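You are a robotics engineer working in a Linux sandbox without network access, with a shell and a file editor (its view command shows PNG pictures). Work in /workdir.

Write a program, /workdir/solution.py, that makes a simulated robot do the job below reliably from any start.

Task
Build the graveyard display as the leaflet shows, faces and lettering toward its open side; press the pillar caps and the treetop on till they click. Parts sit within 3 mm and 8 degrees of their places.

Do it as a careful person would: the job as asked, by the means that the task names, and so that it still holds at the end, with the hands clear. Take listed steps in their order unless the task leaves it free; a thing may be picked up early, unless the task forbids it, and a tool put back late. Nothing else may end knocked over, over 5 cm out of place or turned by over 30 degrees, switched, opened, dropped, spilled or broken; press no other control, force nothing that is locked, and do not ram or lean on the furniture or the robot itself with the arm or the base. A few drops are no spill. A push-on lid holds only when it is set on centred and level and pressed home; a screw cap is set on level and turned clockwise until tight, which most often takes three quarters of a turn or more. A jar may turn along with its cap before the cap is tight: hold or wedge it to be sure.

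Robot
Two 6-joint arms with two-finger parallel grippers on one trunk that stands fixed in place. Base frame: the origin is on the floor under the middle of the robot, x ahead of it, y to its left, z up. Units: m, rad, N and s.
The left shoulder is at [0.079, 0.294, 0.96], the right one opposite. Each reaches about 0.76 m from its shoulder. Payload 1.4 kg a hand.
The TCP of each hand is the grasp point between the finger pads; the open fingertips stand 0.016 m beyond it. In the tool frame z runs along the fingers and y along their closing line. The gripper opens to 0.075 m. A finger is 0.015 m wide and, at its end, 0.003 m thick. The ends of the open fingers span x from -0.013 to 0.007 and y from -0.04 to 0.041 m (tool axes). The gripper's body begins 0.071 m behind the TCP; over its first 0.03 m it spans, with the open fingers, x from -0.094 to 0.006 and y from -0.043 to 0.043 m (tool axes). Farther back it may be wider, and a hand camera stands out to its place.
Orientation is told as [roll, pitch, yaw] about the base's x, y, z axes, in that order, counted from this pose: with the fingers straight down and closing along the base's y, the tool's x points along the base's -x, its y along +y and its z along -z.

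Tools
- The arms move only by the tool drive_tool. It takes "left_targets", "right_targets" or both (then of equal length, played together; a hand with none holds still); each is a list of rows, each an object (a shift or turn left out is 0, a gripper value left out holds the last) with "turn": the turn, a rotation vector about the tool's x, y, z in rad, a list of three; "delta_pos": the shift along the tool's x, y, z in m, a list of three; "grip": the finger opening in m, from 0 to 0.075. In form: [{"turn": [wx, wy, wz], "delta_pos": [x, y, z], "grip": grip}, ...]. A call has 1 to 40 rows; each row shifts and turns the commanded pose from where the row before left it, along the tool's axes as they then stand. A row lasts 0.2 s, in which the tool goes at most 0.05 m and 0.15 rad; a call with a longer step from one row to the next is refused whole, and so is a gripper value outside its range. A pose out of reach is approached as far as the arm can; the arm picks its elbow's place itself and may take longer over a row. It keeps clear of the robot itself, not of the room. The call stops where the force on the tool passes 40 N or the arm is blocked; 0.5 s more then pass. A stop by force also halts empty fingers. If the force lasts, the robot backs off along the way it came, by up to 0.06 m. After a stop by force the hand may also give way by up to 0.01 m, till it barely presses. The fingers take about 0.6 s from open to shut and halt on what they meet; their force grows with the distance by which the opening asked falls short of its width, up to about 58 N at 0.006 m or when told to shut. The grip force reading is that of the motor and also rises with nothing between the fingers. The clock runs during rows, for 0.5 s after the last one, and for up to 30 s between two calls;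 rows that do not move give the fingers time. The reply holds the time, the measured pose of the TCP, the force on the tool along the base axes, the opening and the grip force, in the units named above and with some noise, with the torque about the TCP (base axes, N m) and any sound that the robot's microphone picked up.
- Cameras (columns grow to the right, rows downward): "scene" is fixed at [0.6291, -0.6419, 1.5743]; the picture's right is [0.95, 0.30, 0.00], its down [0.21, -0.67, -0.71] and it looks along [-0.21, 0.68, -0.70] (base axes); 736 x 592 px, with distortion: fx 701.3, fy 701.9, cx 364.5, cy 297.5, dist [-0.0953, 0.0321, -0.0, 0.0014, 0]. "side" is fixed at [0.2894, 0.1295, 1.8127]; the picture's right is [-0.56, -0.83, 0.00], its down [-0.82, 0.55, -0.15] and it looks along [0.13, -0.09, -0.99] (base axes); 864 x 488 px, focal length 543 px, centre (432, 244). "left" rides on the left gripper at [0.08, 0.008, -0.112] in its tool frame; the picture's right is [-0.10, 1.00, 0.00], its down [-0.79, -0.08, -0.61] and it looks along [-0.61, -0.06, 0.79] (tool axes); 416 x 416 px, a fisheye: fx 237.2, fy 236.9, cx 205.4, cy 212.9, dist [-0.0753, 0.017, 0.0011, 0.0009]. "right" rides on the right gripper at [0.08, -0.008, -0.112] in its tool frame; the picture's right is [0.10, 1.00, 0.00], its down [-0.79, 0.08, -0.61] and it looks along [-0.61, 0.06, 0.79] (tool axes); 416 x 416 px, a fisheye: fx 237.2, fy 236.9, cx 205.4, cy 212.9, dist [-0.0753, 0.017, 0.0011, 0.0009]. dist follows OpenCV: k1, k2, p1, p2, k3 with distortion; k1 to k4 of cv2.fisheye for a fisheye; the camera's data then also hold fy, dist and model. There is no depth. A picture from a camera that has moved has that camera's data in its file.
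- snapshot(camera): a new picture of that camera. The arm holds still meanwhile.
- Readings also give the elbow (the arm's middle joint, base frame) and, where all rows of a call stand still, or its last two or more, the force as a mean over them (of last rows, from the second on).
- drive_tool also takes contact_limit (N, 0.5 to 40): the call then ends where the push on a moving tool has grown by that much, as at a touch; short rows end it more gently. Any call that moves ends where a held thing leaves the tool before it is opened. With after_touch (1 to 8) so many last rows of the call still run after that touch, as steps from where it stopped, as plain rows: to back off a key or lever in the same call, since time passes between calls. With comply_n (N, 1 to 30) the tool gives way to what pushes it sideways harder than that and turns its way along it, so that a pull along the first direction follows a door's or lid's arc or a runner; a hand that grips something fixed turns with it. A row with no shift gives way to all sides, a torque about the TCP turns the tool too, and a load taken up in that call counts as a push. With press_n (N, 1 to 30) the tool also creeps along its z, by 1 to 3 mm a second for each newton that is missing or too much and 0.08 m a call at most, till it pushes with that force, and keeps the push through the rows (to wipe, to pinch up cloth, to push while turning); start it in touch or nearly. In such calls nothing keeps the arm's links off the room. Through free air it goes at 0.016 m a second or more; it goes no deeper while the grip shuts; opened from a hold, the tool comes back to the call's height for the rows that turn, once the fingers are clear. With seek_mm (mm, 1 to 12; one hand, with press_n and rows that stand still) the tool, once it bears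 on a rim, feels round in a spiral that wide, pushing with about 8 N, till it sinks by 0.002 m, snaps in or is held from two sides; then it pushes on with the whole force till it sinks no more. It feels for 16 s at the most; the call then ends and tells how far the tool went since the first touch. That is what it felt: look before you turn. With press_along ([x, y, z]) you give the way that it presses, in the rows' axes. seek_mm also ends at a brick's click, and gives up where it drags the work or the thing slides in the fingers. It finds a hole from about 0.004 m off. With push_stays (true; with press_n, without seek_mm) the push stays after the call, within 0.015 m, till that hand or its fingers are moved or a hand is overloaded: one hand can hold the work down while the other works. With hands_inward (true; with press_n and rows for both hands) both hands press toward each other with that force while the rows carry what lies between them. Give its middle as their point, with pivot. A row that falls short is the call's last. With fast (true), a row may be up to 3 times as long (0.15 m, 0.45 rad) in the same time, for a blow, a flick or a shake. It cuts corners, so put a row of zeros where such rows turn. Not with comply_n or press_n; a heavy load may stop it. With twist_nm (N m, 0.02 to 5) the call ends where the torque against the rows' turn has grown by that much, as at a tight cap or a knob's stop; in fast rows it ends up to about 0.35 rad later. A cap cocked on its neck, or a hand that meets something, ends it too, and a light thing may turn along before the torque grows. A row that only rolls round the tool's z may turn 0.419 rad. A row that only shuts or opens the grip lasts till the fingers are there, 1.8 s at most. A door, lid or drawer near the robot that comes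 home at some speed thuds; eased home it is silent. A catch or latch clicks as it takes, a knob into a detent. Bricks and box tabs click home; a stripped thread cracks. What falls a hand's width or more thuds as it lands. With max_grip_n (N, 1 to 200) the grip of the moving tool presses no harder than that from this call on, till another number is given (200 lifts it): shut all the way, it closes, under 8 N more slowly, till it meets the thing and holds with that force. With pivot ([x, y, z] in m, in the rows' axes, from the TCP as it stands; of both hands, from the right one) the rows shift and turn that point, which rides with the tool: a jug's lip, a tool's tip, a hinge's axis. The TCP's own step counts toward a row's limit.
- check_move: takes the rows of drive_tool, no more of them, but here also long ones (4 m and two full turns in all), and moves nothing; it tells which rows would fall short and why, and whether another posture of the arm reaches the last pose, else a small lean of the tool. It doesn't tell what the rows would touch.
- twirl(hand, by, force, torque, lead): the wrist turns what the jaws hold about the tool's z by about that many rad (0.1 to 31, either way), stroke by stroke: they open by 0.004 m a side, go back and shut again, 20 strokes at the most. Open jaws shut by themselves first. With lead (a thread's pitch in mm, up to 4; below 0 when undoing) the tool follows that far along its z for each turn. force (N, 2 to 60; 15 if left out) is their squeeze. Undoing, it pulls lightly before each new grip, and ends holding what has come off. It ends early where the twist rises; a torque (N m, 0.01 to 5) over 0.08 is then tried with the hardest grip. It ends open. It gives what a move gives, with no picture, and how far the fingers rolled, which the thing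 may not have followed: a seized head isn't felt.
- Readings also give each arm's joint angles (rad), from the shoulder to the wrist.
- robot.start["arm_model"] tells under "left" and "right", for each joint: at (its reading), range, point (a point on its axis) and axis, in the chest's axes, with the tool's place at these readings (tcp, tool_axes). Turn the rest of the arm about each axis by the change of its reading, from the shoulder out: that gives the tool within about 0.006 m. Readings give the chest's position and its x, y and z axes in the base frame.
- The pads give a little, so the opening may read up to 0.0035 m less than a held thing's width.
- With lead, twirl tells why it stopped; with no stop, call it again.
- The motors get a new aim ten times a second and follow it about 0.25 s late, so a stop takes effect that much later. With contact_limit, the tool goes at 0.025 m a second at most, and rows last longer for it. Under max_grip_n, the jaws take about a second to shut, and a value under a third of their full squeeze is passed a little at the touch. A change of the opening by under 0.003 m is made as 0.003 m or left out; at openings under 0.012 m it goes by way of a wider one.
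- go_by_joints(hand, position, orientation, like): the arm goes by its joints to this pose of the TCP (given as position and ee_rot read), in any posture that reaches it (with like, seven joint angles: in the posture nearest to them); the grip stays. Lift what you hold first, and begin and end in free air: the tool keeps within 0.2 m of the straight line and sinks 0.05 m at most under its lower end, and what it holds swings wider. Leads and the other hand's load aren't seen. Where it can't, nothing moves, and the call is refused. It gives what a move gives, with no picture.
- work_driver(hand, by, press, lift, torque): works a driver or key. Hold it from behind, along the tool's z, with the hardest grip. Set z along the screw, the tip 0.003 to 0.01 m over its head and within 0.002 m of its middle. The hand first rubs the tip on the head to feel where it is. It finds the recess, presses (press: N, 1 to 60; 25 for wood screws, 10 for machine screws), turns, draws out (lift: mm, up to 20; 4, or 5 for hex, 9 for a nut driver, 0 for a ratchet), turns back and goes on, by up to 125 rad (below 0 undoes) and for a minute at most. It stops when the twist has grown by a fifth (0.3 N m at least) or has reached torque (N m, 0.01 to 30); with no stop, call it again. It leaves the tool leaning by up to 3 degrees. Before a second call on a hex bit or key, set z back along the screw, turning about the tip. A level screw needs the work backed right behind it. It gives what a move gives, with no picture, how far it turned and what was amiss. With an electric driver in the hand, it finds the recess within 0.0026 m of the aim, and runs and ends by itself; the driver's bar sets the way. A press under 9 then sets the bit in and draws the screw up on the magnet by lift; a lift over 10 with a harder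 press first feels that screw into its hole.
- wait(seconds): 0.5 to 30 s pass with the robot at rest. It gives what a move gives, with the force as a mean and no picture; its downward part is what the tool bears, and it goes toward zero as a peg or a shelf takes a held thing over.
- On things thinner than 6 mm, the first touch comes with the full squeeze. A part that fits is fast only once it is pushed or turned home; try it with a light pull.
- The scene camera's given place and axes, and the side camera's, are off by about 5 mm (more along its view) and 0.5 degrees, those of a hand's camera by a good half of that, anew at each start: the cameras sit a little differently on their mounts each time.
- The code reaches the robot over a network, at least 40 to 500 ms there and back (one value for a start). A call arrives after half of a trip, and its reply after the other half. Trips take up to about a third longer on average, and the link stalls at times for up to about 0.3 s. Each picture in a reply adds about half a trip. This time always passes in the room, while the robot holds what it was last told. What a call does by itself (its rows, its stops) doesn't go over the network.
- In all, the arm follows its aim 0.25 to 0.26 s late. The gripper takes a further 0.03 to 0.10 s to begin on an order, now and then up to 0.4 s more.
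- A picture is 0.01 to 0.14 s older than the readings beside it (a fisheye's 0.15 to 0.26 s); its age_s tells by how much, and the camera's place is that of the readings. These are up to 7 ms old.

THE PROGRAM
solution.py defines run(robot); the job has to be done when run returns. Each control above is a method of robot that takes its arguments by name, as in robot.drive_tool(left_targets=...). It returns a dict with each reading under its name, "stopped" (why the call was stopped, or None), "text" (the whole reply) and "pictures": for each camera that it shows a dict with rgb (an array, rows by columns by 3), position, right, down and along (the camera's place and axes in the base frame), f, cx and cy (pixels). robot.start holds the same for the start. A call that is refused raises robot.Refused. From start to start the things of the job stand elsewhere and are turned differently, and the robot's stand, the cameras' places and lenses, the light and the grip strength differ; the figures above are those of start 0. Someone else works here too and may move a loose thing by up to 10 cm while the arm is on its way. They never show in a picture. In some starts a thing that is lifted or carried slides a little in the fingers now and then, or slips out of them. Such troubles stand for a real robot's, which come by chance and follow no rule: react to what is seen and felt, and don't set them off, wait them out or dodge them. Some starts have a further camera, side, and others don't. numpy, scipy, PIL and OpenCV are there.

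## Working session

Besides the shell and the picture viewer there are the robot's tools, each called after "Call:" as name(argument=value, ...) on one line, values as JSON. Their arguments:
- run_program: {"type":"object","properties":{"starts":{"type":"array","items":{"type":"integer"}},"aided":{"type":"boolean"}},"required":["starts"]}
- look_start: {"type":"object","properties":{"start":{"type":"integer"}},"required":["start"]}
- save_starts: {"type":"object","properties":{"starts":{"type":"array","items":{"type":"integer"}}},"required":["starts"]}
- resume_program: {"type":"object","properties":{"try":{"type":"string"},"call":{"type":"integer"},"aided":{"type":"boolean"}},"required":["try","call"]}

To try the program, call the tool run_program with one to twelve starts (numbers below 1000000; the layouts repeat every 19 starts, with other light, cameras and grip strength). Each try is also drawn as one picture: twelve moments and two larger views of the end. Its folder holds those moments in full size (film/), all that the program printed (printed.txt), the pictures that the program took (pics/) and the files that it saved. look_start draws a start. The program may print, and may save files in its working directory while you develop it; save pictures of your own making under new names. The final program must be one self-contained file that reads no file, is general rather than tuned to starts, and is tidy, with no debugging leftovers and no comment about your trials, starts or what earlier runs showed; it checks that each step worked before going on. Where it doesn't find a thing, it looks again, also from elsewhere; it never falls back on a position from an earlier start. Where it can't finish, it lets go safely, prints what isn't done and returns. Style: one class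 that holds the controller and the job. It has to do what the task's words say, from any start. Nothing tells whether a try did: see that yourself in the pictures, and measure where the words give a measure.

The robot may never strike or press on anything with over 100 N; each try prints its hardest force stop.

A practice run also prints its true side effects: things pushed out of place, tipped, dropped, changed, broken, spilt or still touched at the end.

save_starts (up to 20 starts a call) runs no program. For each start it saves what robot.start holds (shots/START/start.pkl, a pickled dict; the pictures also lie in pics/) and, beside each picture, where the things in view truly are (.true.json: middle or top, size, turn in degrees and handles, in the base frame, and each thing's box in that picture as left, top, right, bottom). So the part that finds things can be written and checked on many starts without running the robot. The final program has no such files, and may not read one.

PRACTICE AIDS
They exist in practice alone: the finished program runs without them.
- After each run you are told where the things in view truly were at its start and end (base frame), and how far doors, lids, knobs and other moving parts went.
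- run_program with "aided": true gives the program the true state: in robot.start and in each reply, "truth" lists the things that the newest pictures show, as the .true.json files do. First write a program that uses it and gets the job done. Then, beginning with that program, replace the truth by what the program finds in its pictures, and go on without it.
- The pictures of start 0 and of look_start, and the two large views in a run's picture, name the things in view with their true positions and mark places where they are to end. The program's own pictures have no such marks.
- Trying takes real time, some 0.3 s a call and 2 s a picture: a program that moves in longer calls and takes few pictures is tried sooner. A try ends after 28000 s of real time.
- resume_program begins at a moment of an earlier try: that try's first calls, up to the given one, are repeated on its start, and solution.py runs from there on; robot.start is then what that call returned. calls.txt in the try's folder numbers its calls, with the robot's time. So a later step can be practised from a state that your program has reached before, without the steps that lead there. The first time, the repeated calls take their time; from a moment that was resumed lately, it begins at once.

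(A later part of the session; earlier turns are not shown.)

```bash
cd /workdir && cat src/e_core.py
```

```text
# ---------------------------------------------------------------- the controller and the job

class Builder:
    """Builds the graveyard display. One filter estimates the arms' flaws and the places of all things."""

    def __init__(self, robot):
        self.robot = robot
        self.covariance = np.zeros((0, 0))
        self.frames = []
        self.seated = {}
        self.reserved = []
        self.mirages = []
        self.clicks = self.drags = 0
        self.busy = None
        self.surveyed = self.doubtful = False
        self.audited = set()
        self.chance = np.random.default_rng(0)
        self.arms = [self.add_arm("left", 1), self.add_arm("right", -1)]
        self.things = [self.add_thing(KINDS[name]) for name in ("rack", "stand", "leaflet", "plinth")]
        self.rack, self.stand, self.leaflet, self.plinth = self.things
        self.parts = [self.add_thing(seat.kind) for seat in SEATS]
        self.things += self.parts
        self.read(robot.start)

    # ------------------------------------------------------------ estimation

    def add_state(self, covariance):
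        first = len(self.covariance)
        self.covariance = block_diag(self.covariance, covariance)
        return slice(first, len(self.covariance))

    def add_frame(self, parent, place, spreads):
        frame = Record(slot=self.add_state(np.diag(np.square(spreads))), parent=parent, place=place)
        self.frames.append(frame)
        return frame

    def add_arm(self, name, side):
        start = self.robot.start
        angles = np.array(start[name + "_joint angles"])[JOINT_READINGS]
        arm = Record(slot=self.add_state(np.diag(FLAW_SPREADS ** 2)), name=name, side=side, flaws=FLAW_MEANS.copy(),
                     angles=angles, way=np.zeros(6), bias=np.zeros(3), held=None, pinch=None, parked=False,
                     lags=LAG_MEANS.copy(), doubt=np.diag(np.r_[np.zeros(6), LAG_SPREADS] ** 2), surprise=0,
                     lens=make_lens(start["pictures"][name]), table=None)
        self.rebase(arm, angles, 3)
        arm.root = self.add_frame(None, nudged(arm_root(side), np.array([0, 0, 0, 0, -0.011, 0])),
                                  [1 * MM, 1 * MM, 3 * MM, 0.007, 0.007, 0.001])
        arm.camera = self.add_frame(arm, CAMERA_MOUNTS[side], [3.5 * MM, 3.5 * MM, 4.5 * MM, 0.005, 0.005, 0.005])
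        return arm

    def add_thing(self, kind):
        thing = self.add_frame(None, np.eye(4), np.zeros(6))
        thing.kind, thing.shape, thing.lost, thing.faced, thing.fast = kind, kind.shape, True, False, False
        thing.failures, thing.setbacks, thing.searches, thing.signs = 0, 0, 0, np.zeros(len(FACE_SPINS))
        return thing

    def locate(self, frame):
        """The pose of a frame (of an arm: its tool) in the room, and how it depends on the filter's state."""
        if frame is None:
            return np.eye(4), np.zeros((6, len(self.covariance)))
        if hasattr(frame, "angles"):
            table = flaw_table(frame.side, frame.angles, frame.way)
            joints = arm_frames(frame.side, frame.angles + table @ frame.flaws)
            parent, local, own = frame.root, joints[6], arm_jacobian(frame.side, joints) @ table
        else:
            parent, local, own = frame.parent, frame.place, np.eye(6)
        base, jacobian = self.locate(parent)
        place = base @ local
        jacobian = lever(place[:3, 3] - base[:3, 3]) @ jacobian
        jacobian[:, frame.slot] = both(base[:3, :3]) @ own
        return place, jacobian

    def where(self, frame):
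        return self.locate(frame)[0]

    def relate(self, origin, frame):
        """Like locate, but as seen from another frame."""
        base, base_jacobian = self.locate(origin)
        place, jacobian = self.locate(frame)
        return (inverse(base) @ place,
                both(base[:3, :3].T) @ (jacobian - lever(place[:3, 3] - base[:3, 3]) @ base_jacobian))

    def attach(self, thing, parent):
        thing.place, jacobian = self.relate(parent, thing)
        thing.parent = parent
        self.covariance[thing.slot] = jacobian @ self.covariance
        self.covariance[:, thing.slot] = self.covariance @ jacobian.T

    def loosen(self, thing, spreads, about=None):
        """Allow that a thing has moved by so much (mm and degrees), turning about a point in its parent's frame."""
        back = lever(np.zeros(3) if about is None else thing.place[:3, 3] - about)
        spreads = np.multiply(spreads, UNITS) * (RACK_PLAY if thing.parent is self.rack else 1)
        self.covariance[thing.slot, thing.slot] += back @ np.diag(spreads ** 2) @ back.T

    def reset(self, thing, parent, place, spreads, about=None):
        thing.parent, thing.place, thing.lost = parent, place, False
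        self.covariance[thing.slot] = self.covariance[:, thing.slot] = 0
        self.loosen(thing, spreads, about)

    def fuse(self, sightings):
        """Take in sightings: each gives evidence on the pose of a frame as seen from its origin."""
        information = block_diag(*[s.information for s in sightings])
        total = np.zeros(len(self.covariance))
        for _ in range(3):
            relations = [self.relate(s.origin, s.frame) for s in sightings]
            jacobian = np.vstack([r[1] for r in relations])
            pull = np.concatenate([s.pull + s.information @ difference(s.place, r[0])
                                   for s, r in zip(sightings, relations)])
            shared = self.covariance @ jacobian.T
            gain = shared @ np.linalg.inv(np.eye(len(pull)) + information @ jacobian @ shared)
            step = gain @ (pull + information @ jacobian @ total) - total
            total += step
            for arm in self.arms:
                arm.flaws += step[arm.slot]
            for frame in self.frames:
                frame.place = nudged(frame.place, step[frame.slot])
            if np.abs(step).max() < 0.003:
                break
        self.covariance -= gain @ information @ shared.T
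        self.covariance = (self.covariance + self.covariance.T) / 2

    # ------------------------------------------------------------ readings and motion

    def read(self, reply):
        self.clicks += "snap" in reply.get("text", "")
        for arm in self.arms:
            name = arm.name + "_"
            angles = np.array(reply[name + "joint angles"])[JOINT_READINGS]
            arm.position = np.array(reply[name + "position"]) - arm_root(arm.side)[:3, 3]
            frames = arm_frames(arm.side, angles)
            slope = arm_jacobian(arm.side, frames)[:3]
            angles = angles + slope.T @ np.linalg.solve(slope @ slope.T + 0.01 * np.eye(3),
                                                        arm.position - arm.bias - frames[6, :3, 3])
            change = angles - arm.angles
            if np.abs(change).max() > 0.003 or norm(slope @ change) > 0.4 * MM:
                arm.way = np.clip(arm.way + change / JOINT_PLAY * (np.abs(change) > 0.001), -1, 1)
                arm.angles = angles
                self.wander(arm, np.exp(-norm(change) / 0.6))
            arm.gap = reply[name + "finger_gap"]
            arm.squeeze = reply[name + "grip_force"]
            arm.force = np.array(reply.get(name + "mean force") or reply[name + "ft_force"])

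    def wander(self, arm, kept):
        own = slice(arm.slot.start, arm.slot.start + 6)
        arm.flaws[:6] *= kept
        self.covariance[own] *= kept
        self.covariance[:, own] *= kept
        self.covariance[own, own] += np.diag((1 - kept * kept) * FLAW_SPREADS[:6] ** 2)

    def readings_for(self, arm, tool):
        """The joint readings at which the tool truly has this pose, coming from where it is."""
        q = solve_arm(arm.side, inverse(arm.root.place) @ tool)[0]
        way = np.clip(arm.way + (q - self.posture(arm)) / 0.002, -1, 1)
        return q - flaw_table(arm.side, q - arm.flaws[6:12], way) @ arm.flaws

    @staticmethod
    def rebase(arm, command, doubt):
        """Take it that the robot holds this command, give or take so many times its usual noise."""
        arm.command, arm.aim = command, arm_frames(arm.side, command)[6]
        back = lever(-arm.aim[:3, 3])
        arm.doubt[:6] = arm.doubt[:, :6] = 0
        arm.doubt[:6, :6] = doubt ** 2 * back @ AIM_NOISE @ back.T

    def send(self, arm, commands, grip=None, **options):
        """Drive through commanded joint angles, one row each, setting the fingers halfway. Rows count to four decimals only."""
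        rows, aim = [], arm.aim
        for q in commands:
            step = inverse(aim) @ arm_frames(arm.side, q)[6]
            shift, spin = step[:3, 3].round(4), turn_vector(step[:3, :3]).round(4)
            rows.append({"delta_pos": shift.tolist(), "turn": spin.tolist()})
            aim = aim @ pose(shift, turn(spin))
        if grip is not None:
            rows[len(rows) // 2]["grip"] = float(grip)
        reply = self.robot.drive_tool(**{arm.name + "_targets": rows}, **options)
        arm.command, arm.aim = commands[-1], aim
        self.read(reply)
        self.note("reply", reply)
        reply["cut short"] = bool(reply["stopped"]) or "out of reach" in reply["text"]
        if reply["cut short"]:
            self.rebase(arm, arm.angles + arm.way * JOINT_LAG * (not reply["stopped"]), 12)
        if arm.held and "left the tool" in reply["text"]:
            self.read(self.robot.wait(seconds=1))
            if arm.gap < 1.2 * MM:
                self.drop(arm)
        return reply

    def drop(self, arm):
        thing, arm.held = arm.held, None
        self.attach(thing, None)
        self.lose(thing)
        raise RuntimeError(f"the {thing.kind.name} has slipped out of the fingers")

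    def follow(self, arm, path, rest=0, free=True, **options):
        """Move along joint readings, one row each, leading each joint by its friction."""
        commands, way, reached = [], np.zeros(6), [arm.angles]
        for i, q in enumerate(path):
            ahead = path[min(i + 2, len(path) - 1)] - reached[-1]
            way = np.where(np.abs(ahead) > 0.0015, np.sign(ahead), way)
            reached.append(np.where(way * (q - reached[-1]) > 0, q, reached[-1]))
            commands.append(q + lag_table(arm.side, q, way) @ arm.lags)
        commands = self.paced(arm, commands) + commands[-1:] * rest
        for first in range(0, len(commands), 40):
            if self.send(arm, commands[first:first + 40], **options)["cut short"]:
                return
        if free and len(path) + rest > 3:
            self.learn_lags(arm, way, way * (reached[-1] - reached[-8:][0]) > 0.004)

    def learn_lags(self, arm, way, sliding):
        """From where a free move ends, correct the joints' lags and the pose that the robot is taken to aim at."""
        frames = arm_frames(arm.side, arm.angles)
        slope, table = arm_jacobian(arm.side, frames), lag_table(arm.side, arm.angles, way)
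        effect = np.hstack([-lever(frames[6, :3, 3]), slope @ table])
        error = difference(arm.aim, frames[6]) - slope @ table @ arm.lags
        noise = slope @ np.diag((np.where(sliding, 0.15, 0.7) * JOINT_LAG + 0.001) ** 2) @ slope.T + AIM_NOISE
        surprise = error @ np.linalg.solve(effect @ arm.doubt @ effect.T + noise, error)
        if min(surprise, arm.surprise) > 20:
            self.rebase(arm, arm.command, 12)
        spread = effect @ arm.doubt @ effect.T + noise
        gain = arm.doubt @ effect.T @ np.linalg.inv(spread) * min(1.0, 12 / (error @ np.linalg.solve(spread, error)))
        step = gain @ error
        self.note("lag", error, surprise, arm)
        arm.aim, arm.lags = pose(step[:3], turn(step[3:6])) @ arm.aim, arm.lags + step[6:]
        arm.command, arm.surprise = solve_arm(arm.side, arm.aim)[0], surprise
        arm.doubt -= gain @ effect @ arm.doubt
        arm.doubt[:6, :6] += 0.002 * AIM_NOISE

    @staticmethod
    def paced(arm, commands):
        """The commands, with others put in where a step is too long for a row."""
        out = [arm.command]
        for q in commands:
            start = out[-1]
            for count in range(1, 99):
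                between = np.linspace(start, q, count + 1)
                poses = [arm_frames(arm.side, b)[6] for b in between]
                steps = np.array([difference(a, b) for a, b in zip(poses, poses[1:])])
                if np.linalg.norm(steps[:, :3], axis=1).max() < 0.045 and np.linalg.norm(steps[:, 3:], axis=1).max() < 0.14:
                    break
            out += list(between[1:])
        return out[1:]

    def glide(self, arm, tool, rows=4, rest=0, **options):
        """Move the tool to a pose in a straight line, easing in."""
        start = self.where(arm)
        step = difference(tool, start)
        shares = np.sin(np.linspace(0, np.pi / 2, rows + 1)[1:])
        self.follow(arm, [self.readings_for(arm, nudged(start, k * step)) for k in shares], rest, **options)

    def land(self, arm, tool, point, lift, rest=1):
        """Come down on a pose from a little off it, turning about a point on the way.

        Every joint then moves enough, to the very end, for its friction to act alike each time."""
        goal = solve_arm(arm.side, inverse(arm.root.place) @ tool)[0]
        axes = joint_axes(arm.side, arm.root.place @ arm_frames(arm.side, goal))[3:]
        ways = np.array([[shifted(turned_about(tool, point, share * 1.8 * DEG * np.dot(signs, axes)), share * lift)
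                          for signs in product((-1, 1), repeat=3)] for share in (1, 1 / 3)])
        postures, strain = self.strain(arm, ways)
        late = 3 * (postures[1] - goal)
        moving = np.minimum(np.minimum(np.abs(late), (postures[0] - goal) * np.sign(late)) / JOINT_LAG, 3)
        if self.where(arm)[2, 3] < tool[2, 3] + 3 * MM:
            self.glide(arm, shifted(self.where(arm), 0.7 * lift), 2, free=False)
        self.glide(arm, ways[0, np.argmax(moving.min(1) + moving[:, 1:4].min(1) - 0.3 * np.minimum(strain[0], 50))], 3, free=False)
        self.glide(arm, tool, 8, rest, free=False)

    def press(self, arm, angles, force, point):
        """Command what makes the joints' springs push with this force at a point of the tool."""
        frames = arm.root.place @ arm_frames(arm.side, self.posture(arm))
        torques = (lever(point - frames[6, :3, 3]) @ arm_jacobian(arm.side, frames))[:3].T @ force
        goal = angles + torques / JOINT_STIFFNESS
        return self.send(arm, self.paced(arm, np.linspace(arm.command, goal, 4)[1:]) + [goal] * 2)

    def set_grip(self, arm, gap, **options):
        return self.send(arm, [arm.command], grip=gap, **options)

    # ------------------------------------------------------------ seeing

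    def snapshot(self, arm):
        picture = self.robot.snapshot(camera=arm.name)["pictures"][arm.name]
        tool = inverse(arm_root(arm.side)) @ given_pose(picture) @ inverse(CAMERA_MOUNTS[arm.side])
        arm.angles, arm.bias = solve_arm(arm.side, tool)[0], arm.position - tool[:3, 3]
        view = self.blank_view(arm, self.where(arm.camera), arm.gap - 0.5 * MM * bool(arm.held))
        view.image = picture["rgb"].astype(np.float32)
        if arm.table is None:
            arm.table = table_tone(view.image, view.usable)
        view.table, view.traits = arm.table, traits_of(view.image, arm.table)
        view.bare = likeness(view.traits, 0).astype(np.float32)
        return view

    @staticmethod
    def blank_view(arm, camera, gap):
        lens, tool = arm.lens, inverse(arm.camera.place)
        palm = draw(lens, [Record(shape=PALM, place=tool)], (0, 0, lens.width, lens.height), False)[1][0]
        return Record(arm=arm, lens=lens, pose=camera, hand=Record(shape=hand_shape(arm.side, gap), place=tool, prior=None),
                      usable=lens.usable & (cv2.dilate((palm > 0).astype(np.uint8), np.ones((15, 15))) == 0))

    def scene(self, view, without=()):
        """The hand and all known bodies, in the camera's frame."""
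        bodies = [(thing.shape, self.where(thing)) for thing in self.things if not thing.lost and thing not in without]
        bodies += [(BEAM, np.eye(4))] + ([(OPEN_TABLE, np.eye(4))] if self.rack.lost else [(BENCH, self.where(self.rack))])
        return [view.hand] + [Record(shape=shape, place=inverse(view.pose) @ place) for shape, place in bodies]

    def study_hand(self, view):
        """Find how the camera sits on the hand from the fingers in its picture."""
        arm, place = view.arm, view.hand.place
        hand = Record(shape=view.hand.shape, place=place, prior=(place, np.diag(np.array([0.004] * 3 + [0.005] * 3) ** -2)),
                      roughness=lambda _: np.diag(np.array([0.5 * MM] * 3 + [0.003] * 3) ** 2))
        match(view, [hand], (40, 150, 390, 370), [5, 5, 4, 3, 2, 2, 1, 1, 0, 0, 0])
        self.fuse([sighting(arm.camera, arm, **vars(hand.evidence))])
        view.hand.place = inverse(arm.camera.place)

    def fit(self, view, thing):
        """Fit one thing's model to a view, starting from what the filter expects."""
        arm, lens = view.arm, view.lens
        expected, spread = self.foresee(arm.camera, thing)
        values, vectors = np.linalg.eigh(spread)
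        steps, place = (vectors * np.sqrt(values)).T, expected
        doubt = max(np.abs(to_pixels(lens, apply(nudged(place, step), thing.shape.frame))
                           - to_pixels(lens, apply(place, thing.shape.frame))).mean() for step in steps)
        if doubt > 3.5 and not (thing is arm.held and thing.kind.name == "fence"):
            steps = steps @ (both(view.pose[:3, :3]) @ lever(place[:3, :3] @ thing.shape.middle)).T
            place = inverse(view.pose) @ climb([view], thing.kind.dots, (view.pose @ place)[None], steps, self.chance, 90)[0]
            doubt = 2 + 0.05 * doubt
        box = pixel_box(lens, apply(place, thing.shape.frame), 8 + 4 * doubt)
        if box is None:
            return None
        riders = [other for other in self.things if other.parent is thing and not other.lost]
        body = Record(shape=model(thing.shape.solids + [part for other in riders for part in moved(other.shape.solids, other.place)]),
                      place=place, prior=(expected, np.linalg.inv(2 * spread)), roughness=lambda place: model_spread(thing, place))
        copy = match(view, [body] + self.backdrop(view, box, [thing] + riders), box,
                     [level for level in (6, 4, 4, 3, 2, 2, 1.5) if level < 2.5 * doubt] + [1, 0.5, 0, 0])
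        mine = (copy.spread.get(1, 0) > 0.3) & view.usable[box[1]:box[3], box[0]:box[2]]
        if mine.sum() < 30:
            return None
        found = sighting(arm.camera, thing, **vars(body.evidence))
        gain, covered, _ = support([view], thing.kind.dots, (view.pose @ body.place)[None])[:, 0]
        found.copy, found.backing = copy, 1.0 if thing is arm.held else gain / (covered + 1)
        found.misfit = float(np.mean(np.log1p(copy.misfit[mine] / 6)))
        found.surprise = self.surprise(found)
        return found

    def backdrop(self, view, box, without):
        """The hand, and as one body all other known things that reach into a box of the view."""
        solids = []
        for thing in self.things:
            if thing not in without and not thing.lost:
                seen = inverse(view.pose) @ self.where(thing)
                if pixel_box(view.lens, apply(seen, thing.shape.frame), 0, box):
                    solids += moved(thing.shape.solids, seen)
        return [view.hand] + ([Record(shape=model(solids), place=np.eye(4), prior=None)] if solids else [])

    def foresee(self, camera, thing):
        """The pose in which a camera should see a thing, and its spread."""
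        expected, jacobian = self.relate(camera, thing)
        return expected, jacobian @ self.covariance @ jacobian.T + np.diag(np.array([0.3 * MM] * 3 + [0.003] * 3) ** 2)

    def surprise(self, found):
        """By how many spreads a sighting is off what the filter expects."""
        expected, spread = self.foresee(found.origin, found.frame)
        step = difference(found.place, expected)
        return float(np.sqrt(step @ np.linalg.solve(spread, step)))

    def unsettle(self, arm, found):
        """Put what is surprising in a sighting down to a passing flaw of the arm, so that it leaves no lasting mark."""
        wandering = arm.slot.start + np.arange(6)
        for times in (1, 2, 4, 8, 16, 32):
            if self.surprise(found) > 4.5:
                self.covariance[wandering, wandering] += (times * FLAW_SPREADS[:6]) ** 2

    def track(self, view, thing, slack, about=None):
        """Update a thing's pose from a view, allowing for a move by the slack if need be. Tells whether it is there."""
        view.pose = self.where(view.arm.camera)
        expect(view, self.scene(view, [thing] if thing in self.parts and thing.parent is None else self.parts + [thing]))
        found = self.fit(view, thing)
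        amiss = found and (found.misfit > 0.8 or found.surprise > 4.5 or found.backing < -0.1)
        if amiss or found and thing in self.parts and found.backing < 0.25 * thing.kind.vivid:
            first, known = found, self.covariance.copy()
            self.loosen(thing, slack, about)
            found = self.fit(view, thing)
            if not amiss and not (found and found.backing > first.backing + 0.15):
                found, self.covariance = first, known
        if found and found.surprise > 5.5 and np.any(slack):
            self.loosen(thing, np.multiply(slack, found.surprise / 2), about)
            found = self.fit(view, thing)
        self.note("track", view, thing, found)
        if not found or found.backing < -0.1 or found.misfit > (0.9 if found.surprise < 5.5 else 0.3):
            return False
        self.unsettle(view.arm, found)
        self.fuse([found])
        view.pose = self.where(view.arm.camera)
        return True

    def in_sight(self, view, thing):
        """How many pixels of a thing the view should show, as last expected."""
        return 0 if thing.lost else support([view], thing.kind.dots, self.where(thing)[None])[1, 0]

    def in_plain_sight(self, view, thing):
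        """Whether the view should show a fair part of a thing, not hidden by other parts."""
        expect(view, self.scene(view, [thing]))
        shown = self.in_sight(view, thing)
        expect(view, self.scene(view, self.parts))
        return shown > max(150, 0.6 * self.in_sight(view, thing))

    def screened(self, view, thing):
        """Whether other things hide most of what the hand leaves to be seen of a thing."""
        expect(view, [view.hand])
        unhindered = self.in_sight(view, thing)
        expect(view, self.scene(view, [thing]))
        return self.in_sight(view, thing) < 0.4 * unhindered

    def notice_gaps(self, view):
        """Count loose parts as lost, and the display as in doubt, if the view shows the bare ground in their places."""
        expect(view, self.scene(view, self.parts))
        for thing in self.parts:
            if not thing.lost and not thing.fast and thing.parent not in self.arms:
                gain, covered, _ = support([view], thing.kind.dots, self.where(thing)[None])[:, 0]
                if gain < -0.62 * covered - 15 and self.in_plain_sight(view, thing):
                    self.note("gap", thing, gain, covered)
                    if thing in self.seated.values():
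                        self.doubtful = True
                    else:
                        self.lose(thing)

    def lose(self, thing):
        thing.lost, thing.faced, thing.fast, thing.searches, thing.signs = True, False, False, 0, np.zeros(len(FACE_SPINS))
        self.unseat(thing)

    def unseat(self, thing):
        self.seated = {name: other for name, other in self.seated.items() if other is not thing}

    def note(self, *what):
        pass
```

```bash
cd /workdir && cat src/g_plan.py
```

```text
    # ------------------------------------------------------------ planning

    def obstacles(self, without=()):
        """All that an arm must keep clear of, but for the table's top and the other arm.

        The more often the task in hand has failed, the closer the hand may come; it may even brush the kit's own parts."""
        leeway = min(self.busy.failures if self.busy else 0, 5) * 0.5 * MM
        out, margin = [make_obstacle(BEAM, np.eye(4), 0.01 - 4 * leeway)], max(5 * MM - 6 * leeway, 0)
        if not self.rack.lost:
            out.append(make_obstacle(FURNITURE, self.where(self.rack), margin))
        return out + [make_obstacle(thing.kind.bulk, self.where(thing), margin if thing is self.leaflet else -leeway)
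                      for thing in self.things if thing not in without and not thing.lost]

    def other(self, arm):
        return self.arms[arm is self.arms[0]]

    def arm_obstacle(self, arm, posture, gap, margin):
        middles, radii = self.arm_balls(arm, posture[None], gap, False)
        corners = middles[:, 0].T[:, None] + radii[:, None, None] * np.vstack([np.eye(3), -np.eye(3)])
        return make_obstacle(model([solid(corners.reshape(-1, 3) / MM, "hand")]), np.eye(4), margin)

    @staticmethod
    def posture(arm):
        return arm.angles + flaw_table(arm.side, arm.angles, arm.way) @ arm.flaws

    @staticmethod
    def arm_balls(arm, postures, gap, fine, load=None):
        frames = arm.root.place @ arm_frames(arm.side, postures)
        groups = LINK_BALLS + [(6, hand_balls([arm.side], gap, fine))]
        if load is not None:
            groups.append((6, np.c_[load, np.zeros(len(load))]))
        return (np.concatenate([carried(frames[:, link], balls) for link, balls in groups], 2),
                np.concatenate([balls[:, 3] for _, balls in groups]).astype(np.float32))

    def room_for(self, arm, postures, gap, obstacles, fine=True, load=None, horizon=0.012):
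        """The room that the arm has in each posture. The fingertips may come closer to the table than to things."""
        middles, radii = self.arm_balls(arm, postures, gap, fine, load)
        heights = middles[2] - radii - TABLE
        over_table = np.where((radii > 0) | (not fine), heights, np.minimum(3 * heights + MM, heights + 6 * MM)).min(1)
        from_root = (np.hypot(*(middles[:2, :, 13:] - arm.root.place[:2, 3, None, None])) - radii[13:] - 0.085).min(1)
        return np.min([over_table, from_root, clearance(middles, radii + WRIST_SWAY * fine * (radii > 0.03), obstacles, horizon)], 0)

    @staticmethod
    def strain(arm, tools):
        """Postures for tool poses, and a cost that grows without bound toward the ends of the arm's range."""
        postures, spare = solve_arm(arm.side, inverse(arm.root.place) @ tools)
        margin = np.minimum(postures - JOINT_LOW - np.maximum(arm.flaws[6:12], 0),
                            JOINT_HIGH - postures + np.minimum(arm.flaws[6:12], 0)).min(-1)
        with np.errstate(divide="ignore"):
            slack = np.maximum(spare - 0.3 * MM, 0)
            return postures, 0.05 / np.maximum(margin - 0.03, 0) + 0.08 / np.sqrt(slack) + (7 * MM / (slack + MM)) ** 2

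    def stance(self, thing):
        """The pose by which a thing is taken: a panel that leans in the rack counts as upright under its top."""
        place = self.where(thing)
        return turned_about(place, apply(place, Z * 0.039), least_turn(place[:3, 2], Z)) if thing.parent is self.rack else place

    def grasps_for(self, thing):
        grasps, arm = grasp_table(thing.kind), thing.parent
        return with_hold(grasps, inverse(thing.place), arm.gap + MM, arm.pinch) if arm in self.arms else grasps

    def odd_grasps(self, thing):
        """The usual pinches, and more that are made up from random attitudes in which the hand gets to the thing."""
        place, chance, count, kind, usual = self.stance(thing), self.chance, 20000, thing.kind, grasp_table(thing.kind)
        families = [([tool] * 2, width, spot) for tool, width, spot in zip(usual.tools[:, 0], usual.widths, usual.spots)]
        obstacles, tools = self.obstacles([thing]), np.tile(np.eye(4), (count, 1, 1))
        pinches = list(product(kind.pinches, pad_spots(kind)[::2]))
        for arm, level in product(self.arms, (False, True)):
            outward = place[:3, 3] - arm.root.place[:3, 3]
            if level:
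                angles = chance.normal((0, -1.28, 0), (0.2, 0.08, 0.15), (count, 3))
            else:
                angles = np.c_[chance.normal(size=count) * chance.choice([0.3, 1.3], count), -chance.uniform(-0.3, 1.5, count),
                               chance.uniform(-2, 2, count) * chance.choice([0.3, 1], count)]
            angles[:, 0] += np.arctan2(outward[1], outward[0])
            tools[:, :3, :3] = place[:3, :3].T @ Rotation.from_euler("ZYZ", angles).as_matrix() @ DOWNWARD
            for (middle, yaw, width), spot in product(kind.tips, [PAD_EDGE]) if level else pinches:
                middle, gaps = np.multiply(middle, MM), np.full(count, width * MM + OPENING)
                tools[:, :3, 3] = middle - tools[:, :3, :3] @ spot
                lines = settled_lines(kind, yaw, tools[:, :3, 1])
                postures, strain = self.strain(arm, place @ tools)
                kept = np.flatnonzero((np.sum(lines * tools[:, :3, 1], 1) > np.cos((14 if kind.rights or level else 38) * DEG))
                                      & ((tools[:, 2, 0] < -0.85) | (not level)) & (strain < 30)
                                      & (lowest_of_hand(place @ tools, gaps) > TABLE))[:700]
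                if len(kept):
                    for k in kept[self.room_for(arm, postures[kept], gaps[0], obstacles, False) > MM][:400 // len(kind.pinches)]:
                        settled = turned_about(tools[k], middle, least_turn(tools[k, :3, 1], lines[k]))
                        families.append(([settled, tools[k].copy()], width * MM, spot))
        return make_grasps(kind, families)

    def make_station(self, grasps, place, care=1.0, extra=0.0, source=False, seat=None):
        """A pose at which a thing is taken up or put down, with hopeful costs of all grasps of both arms there."""
        tools = place @ grasps.tools
        slant = np.abs((place @ grasps.held)[..., 2, 1])
        hopeful = (slant < (0.3 if seat and not source else 0.65)) & (tools[..., 2, 2] < -0.15) & (source | ~grasps.leaning)
        tools = tools[hopeful]
        shared = ((grasps.costs + extra + 12 * slant)[hopeful] + care * 2.5 * (1 + tools[:, 2, 2])
                  + np.where(lowest_of_hand(tools, grasps.openings[hopeful]) < TABLE, np.inf, 0))
        if seat and not source:
            shared += 5 * (tools[:, 2] @ CAMERA_MOUNTS[1][:, 3] + seat.depth + 0.007 < TABLE + LOW_VIEW)
        if seat and seat.name == "treetop" and not source:
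            shared += 5 * (np.linalg.norm(tools[:, :2] @ CAMERA_MOUNTS[1][:, 3] - place[:2, 3], axis=1) < 0.025)
        if seat and seat.kind.name == "cap" and not source:
            overhang = np.linalg.norm(tools[:, :2] @ (-0.044, 0, -0.24, 1) - place[:2, 3], axis=1)
            shared += np.where(overhang < 0.08, (overhang / 0.06) ** 4, np.inf)
        costs = np.full((2,) + hopeful.shape, np.inf, np.float32)
        for row, arm in zip(costs, self.arms):
            row[hopeful] = shared + care * self.strain(arm, tools)[1]
        return Record(place=place, costs=costs, checked=np.isinf(costs), best=costs.min(2), settles=None, seat=seat,
                      rise=max(STAND_OFF, seat.depth + HOVER) if seat else STAND_OFF)

    def source_station(self, thing, grasps):
        """The station at which a thing is now. After failures chance has a say in the grasp."""
        seat = next((seat for seat in SEATS if seat.kind is thing.kind and self.occupant(seat) is thing), None)
        whims = self.chance.exponential(0.6 * thing.failures, (len(grasps.costs), 1))
        station = self.make_station(grasps, self.stance(thing), 0.5, whims, True, seat)
        for index, arm in enumerate(self.arms):
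            if arm.held is thing:
                station.costs[:], station.checked[:] = np.inf, True
                station.costs[index, 0, 0] = 0
                station.best = station.costs.min(2)
        return station

    def check_station(self, station, grasps, index, beyond, obstacles):
        """Replace the most promising hopeful costs of one arm at a station by true ones."""
        arm = self.arms[index]
        promise = np.where(station.checked[index], np.inf, station.costs[index] + beyond[:, None]).ravel()
        chosen = np.argsort(promise)[:40]
        families, variants = np.unravel_index(chosen[np.isfinite(promise[chosen])], grasps.costs.shape)
        for opening in np.unique(grasps.openings[families, variants]):
            at = tuple(k[grasps.openings[families, variants] == opening] for k in (families, variants))
            ways = approaches(station.place @ grasps.tools[at], station.rise)
            postures, strain = self.strain(arm, ways)
            room = self.room_for(arm, postures.reshape(-1, 6), opening, obstacles).reshape(len(ways), -1).min(0)
            with np.errstate(divide="ignore"):
                station.costs[index][at] += 3 * MM / np.maximum(room - 0.7 * MM, 0) - 0.26 + 0.2 * (strain.max(0) - strain[0])
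            station.checked[index][at] = True
        station.best = station.costs.min(2)

    def free_spots(self, thing, obstacles):
        """Roomy spots on the table: one near each arm and one between them."""
        grid = np.stack(np.meshgrid(np.arange(-0.08, 0.48, 0.01), np.arange(-0.205, 0.05, 0.01), [0.008]), -1)
        points = apply(self.where(self.rack), grid.reshape(-1, 3))
        room = clearance(points.T[..., None], np.zeros(1), obstacles + self.reserved, 0.07) - thing.shape.radius
        spots = []
        for wish in ((0.42, 0.2), (0.42, -0.2), (0.38, 0.0)):
            score = np.where(room > 0.008, room - 0.2 * np.linalg.norm(points[:, :2] - wish, axis=1), -np.inf)
            for spot in spots:
                score[np.linalg.norm(points[:, :2] - spot, axis=1) < 0.05] = -np.inf
            if np.isfinite(score.max()):
                spots.append(points[score.argmax(), :2])
        return spots

    def stopovers(self, thing, grasps, obstacles):
        """Stations where the thing can be set down and taken anew: on the table or, for a fence, in the rack."""
        kind, stations = thing.kind, []
        if kind.name == "fence":
            for slot in SLOTS:
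                if slot.kind is kind and not self.occupant(slot):
                    stations.append(self.make_station(grasps, self.seat_pose(slot), seat=slot))
                    stations[-1].settles = self.make_station(grasps, self.seat_pose(slot), 0.5, source=True, seat=slot)
            return stations
        now, held = self.where(thing)[2, :3], thing.parent in self.arms
        ups = [Z] + (kind.rests[1:] if held or now[2] < -0.5 else [now] if now[2] < 0.9 else [])
        for x, y in self.free_spots(thing, obstacles):
            for up in ups:
                for yaw in np.arange(0, 360 / kind.turns if up is Z else 360, 30) * DEG:
                    place = resting(thing.shape, rot_z(yaw) @ turn(least_turn(up, Z)), x, y)
                    stations.append(self.make_station(grasps, place, 0.5, 3.0 * (kind.name == "cross") if up is Z else 0.5))
                if up is Z and now[2] < 0.5 and kind.rights:
                    upright = stations[-1]
                    for yaw in np.arange(0, 360, 30) * DEG:
                        for lean in np.array([X, Y][:1 if kind.turns == ROUND else 2]) * kind.rights * DEG:
                            stations.append(self.make_station(grasps, resting(thing.shape, rot_z(yaw) @ turn(lean), x, y), 0.5, 1.0))
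                            stations[-1].settles = upright
        return stations

    def plan(self, things, goals=None, seat=None, ignored=()):
        """The first move of the cheapest way to bring one of the things to a goal pose or else to any free spot."""
        moves = []
        for indirect, odd, enough in ((False, False, 7), (True, False, 14), (True, True, 0)):
            for thing in things:
                if odd and thing.parent in self.arms:
                    continue
                grasps = self.odd_grasps(thing) if odd else self.grasps_for(thing)
                stops = self.stopovers(thing, grasps, self.obstacles([thing])) if indirect or goals is None else []
                ends = stops if goals is None else [self.make_station(grasps, goal, seat=seat) for goal in goals]
                move = ends and self.cheapest(grasps, self.source_station(thing, grasps), stops * indirect, ends,
                                              self.obstacles([thing, *ignored]))
                if move:
                    move.thing = thing
                    moves.append(move)
            if min((move.cost for move in moves), default=np.inf) < enough + 7 * (goals is None):
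                break
        return min(moves, key=lambda move: move.cost, default=None)

    def make_room(self, things, goals, seat):
        """A move that takes a loose part out of the way of the hand that is to fetch one of the things."""
        ends = np.array([self.where(things[0])] + ([self.seat_pose(seat)] if seat else []))[:, :3, 3]
        loose = [thing for thing in self.parts if not thing.lost and thing not in [*things, *self.seated.values()]]
        loose.sort(key=lambda thing: np.linalg.norm(ends - self.where(thing)[:3, 3], axis=1).min())
        for count in (1, 2, 4, 8):
            move = self.plan(things, goals, seat, loose[:count])
            if move:
                postures = self.strain(move.arm, approaches(np.array([self.stance(move.thing) @ move.grasp, move.tool]), move.lift))[0]
                blockers = [thing for thing in loose[:count] if self.room_for(move.arm, postures.reshape(-1, 6), move.opening, [
                    make_obstacle(thing.kind.bulk, self.where(thing))]).min() < 2 * MM]
                self.reserved += [self.arm_obstacle(move.arm, posture, move.opening, 0.01) for posture in postures[0]]
                return self.plan(blockers) if blockers else move
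        return None

    def any_way_down(self, thing):
        """A move that lays a held thing on the table in whatever attitude leaves it least far to fall."""
        arm, obstacles, count, moves = thing.parent, self.obstacles([thing]), 6000, []
        tools, gaps = np.tile(np.eye(4), (count, 1, 1)), np.full(count, arm.gap + OPENING)
        tools[:, :3, :3] = Rotation.random(count, random_state=self.chance).as_matrix()
        places = tools @ thing.place
        lowest = np.minimum((places[:, 2, :3] @ thing.shape.corners.T).min(1) + places[:, 2, 3], lowest_of_hand(tools, gaps) - 2 * MM)
        middles = places[:, :3] @ np.r_[thing.shape.middle, 1]
        for x, y in self.free_spots(thing, obstacles):
            tools[:, :3, 3] = np.c_[x - middles[:, 0], y - middles[:, 1], TABLE - lowest]
            postures, strain = self.strain(arm, approaches(tools, STAND_OFF))
            costs = strain.max(0) + 200 * (middles[:, 2] - lowest) + 2 * tools[:, 2, 2]
            for k in np.argsort(costs)[:30]:
                if np.isfinite(costs[k]) and self.room_for(arm, postures[:, k], gaps[0], obstacles).min() > 2 * MM:
                    moves.append(Record(arm=arm, thing=thing, cost=costs[k], seat=None, tool=tools[k].copy(), width=arm.gap,
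                                        held=inverse(thing.place)))
        return min(moves, key=lambda move: move.cost, default=None)

    def cheapest(self, grasps, source, stops, ends, obstacles):
        for _ in range(60):
            layers = [(ends, np.zeros(len(ends)))]
            onward = [np.min([end.best for end in ends], 0)]
            for _ in range(3 if stops else 0):
                layers.append((stops, np.array([((stop.settles or stop).best + onward[-1]).min() + 2 for stop in stops])))
                onward.append(np.min([stop.best + value for stop, value in zip(*layers[-1])], 0))
            totals = [(source.best + cost).min() for cost in onward]
            if not np.isfinite(min(totals)):
                return None
            station, moves, sure = source, [], True
            for level in range(int(np.argmin(totals)), -1, -1):
                index, family = np.unravel_index((station.best + onward[level]).argmin(), station.best.shape)
                stations, values = layers[level]
                target = stations[np.argmin([other.best[index, family] for other in stations] + values)]
                taking, putting = (s.costs[index, family].argmin() for s in (station, target))
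                move = make_move(self.arms[index], grasps, family, taking)
                move.cost, move.lift, move.seat = min(totals), station.rise, target.seat
                move.tool = target.place @ grasps.tools[family, putting]
                moves.append(move)
                for one, variant, beyond in ((station, taking, onward[level]), (target, putting, station.best)):
                    if not one.checked[index, family, variant]:
                        sure = False
                        self.check_station(one, grasps, index, beyond[index], obstacles)
                station = target.settles or target
            if sure:
                return moves[0]
        return None

    def waypoints(self, arm, ends):
        """Random postures to pass through between two others, with the hand drawn back, up and in."""
        share, lift, fold = self.chance.random((3, 130, 1))
        nodes = ends[0] + np.clip(2 * share - 0.5, 0, 1) * (ends[1] - ends[0])
        tools = arm_frames(arm.side, nodes[:60])[:, 6]
        inward = -tools[:, :3, 3] * [1, 1, 0] / np.linalg.norm(tools[:, :2, 3], axis=1, keepdims=True)
        back, rise, drawn = self.chance.random((3, 60, 1)) ** 2
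        tools[:, :3, 3] += 0.14 * rise * Z + 0.16 * drawn * inward - 0.06 * back * tools[:, :3, 2]
        nodes += lift ** 2 * [0, -0.9, 0, 0, 0, 0] + (1.3 * fold - 0.3) * lift * [0, -0.4, 0.9, -0.6, 0, 0]
        nodes[:60] = solve_arm(arm.side, tools)[0]
        nodes[100:] += self.chance.normal(size=(30, 6)) * [0.2, 0.1, 0.1, 0.3, 0.3, 0.4]
        return np.clip(nodes, JOINT_LOW + 0.12, JOINT_HIGH - 0.12)

    def route(self, arm, goal, gap, strictness):
        """Postures that lead to the goal posture clear of everything, or None."""
        ends, other = np.array([self.posture(arm), goal]), self.other(arm)
        obstacles = self.obstacles([arm.held]) + [self.arm_obstacle(other, self.posture(other), other.gap, 0.03)]
        load = apply(arm.held.place, arm.held.kind.points) if arm.held else None
        weights = np.array([0.5, 0.5, 0.4, 0.25, 0.2, 0.08])

        def room_at(postures, late):
            """The room in each posture, with the fingers as they are now or, late on the way, as they are to be."""
            room = np.zeros(len(postures))
            for chosen, width in ((~late, arm.gap), (late, gap)):
                if chosen.any():
                    room[chosen] = self.room_for(arm, postures[chosen], width, obstacles, False, load, 0.03)
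            return room

        def lack(postures):
            """How much of the wanted room each posture lacks; no end of it where there is too little."""
            distances = np.linalg.norm((postures[:, None] - ends) * weights, axis=-1)
            wanted = np.minimum(0.028, (at_ends + 0.35 * distances).min(1))
            room = room_at(postures, distances[:, 1] < distances[:, 0])
            return np.where(room < np.minimum(strictness * wanted, wanted) - 2.5 * MM, 100, np.maximum(wanted - room, 0))

        at_ends = room_at(ends, np.array([False, True]))
        nodes = self.waypoints(arm, ends)
        nodes = np.vstack([ends, nodes[lack(nodes) < 0.03 * (1 - strictness)]])
        lengths = np.linalg.norm((nodes[:, None] - nodes) * weights, axis=-1)
        costs, unchecked = lengths + 0.04, np.ones(lengths.shape, bool)
        for tries in range(100):
            total, before = shortest_path(costs + 0.01 * tries * unchecked, indices=1, return_predecessors=True)
            if total[0] > 100:
                return None
            path = [0]
            while path[-1] != 1:
                path.append(before[path[-1]])
            legs = [leg for leg in zip(path, path[1:]) if unchecked[leg]]
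            if not legs:
                return nodes[path]
            for a, b in legs:
                postures = np.linspace(nodes[a], nodes[b], int(lengths[a, b] / 0.012) + 2)
                costs[a, b] = costs[b, a] = costs[a, b] + 15 * lack(postures).max()
                unchecked[a, b] = unchecked[b, a] = False
        return None
```

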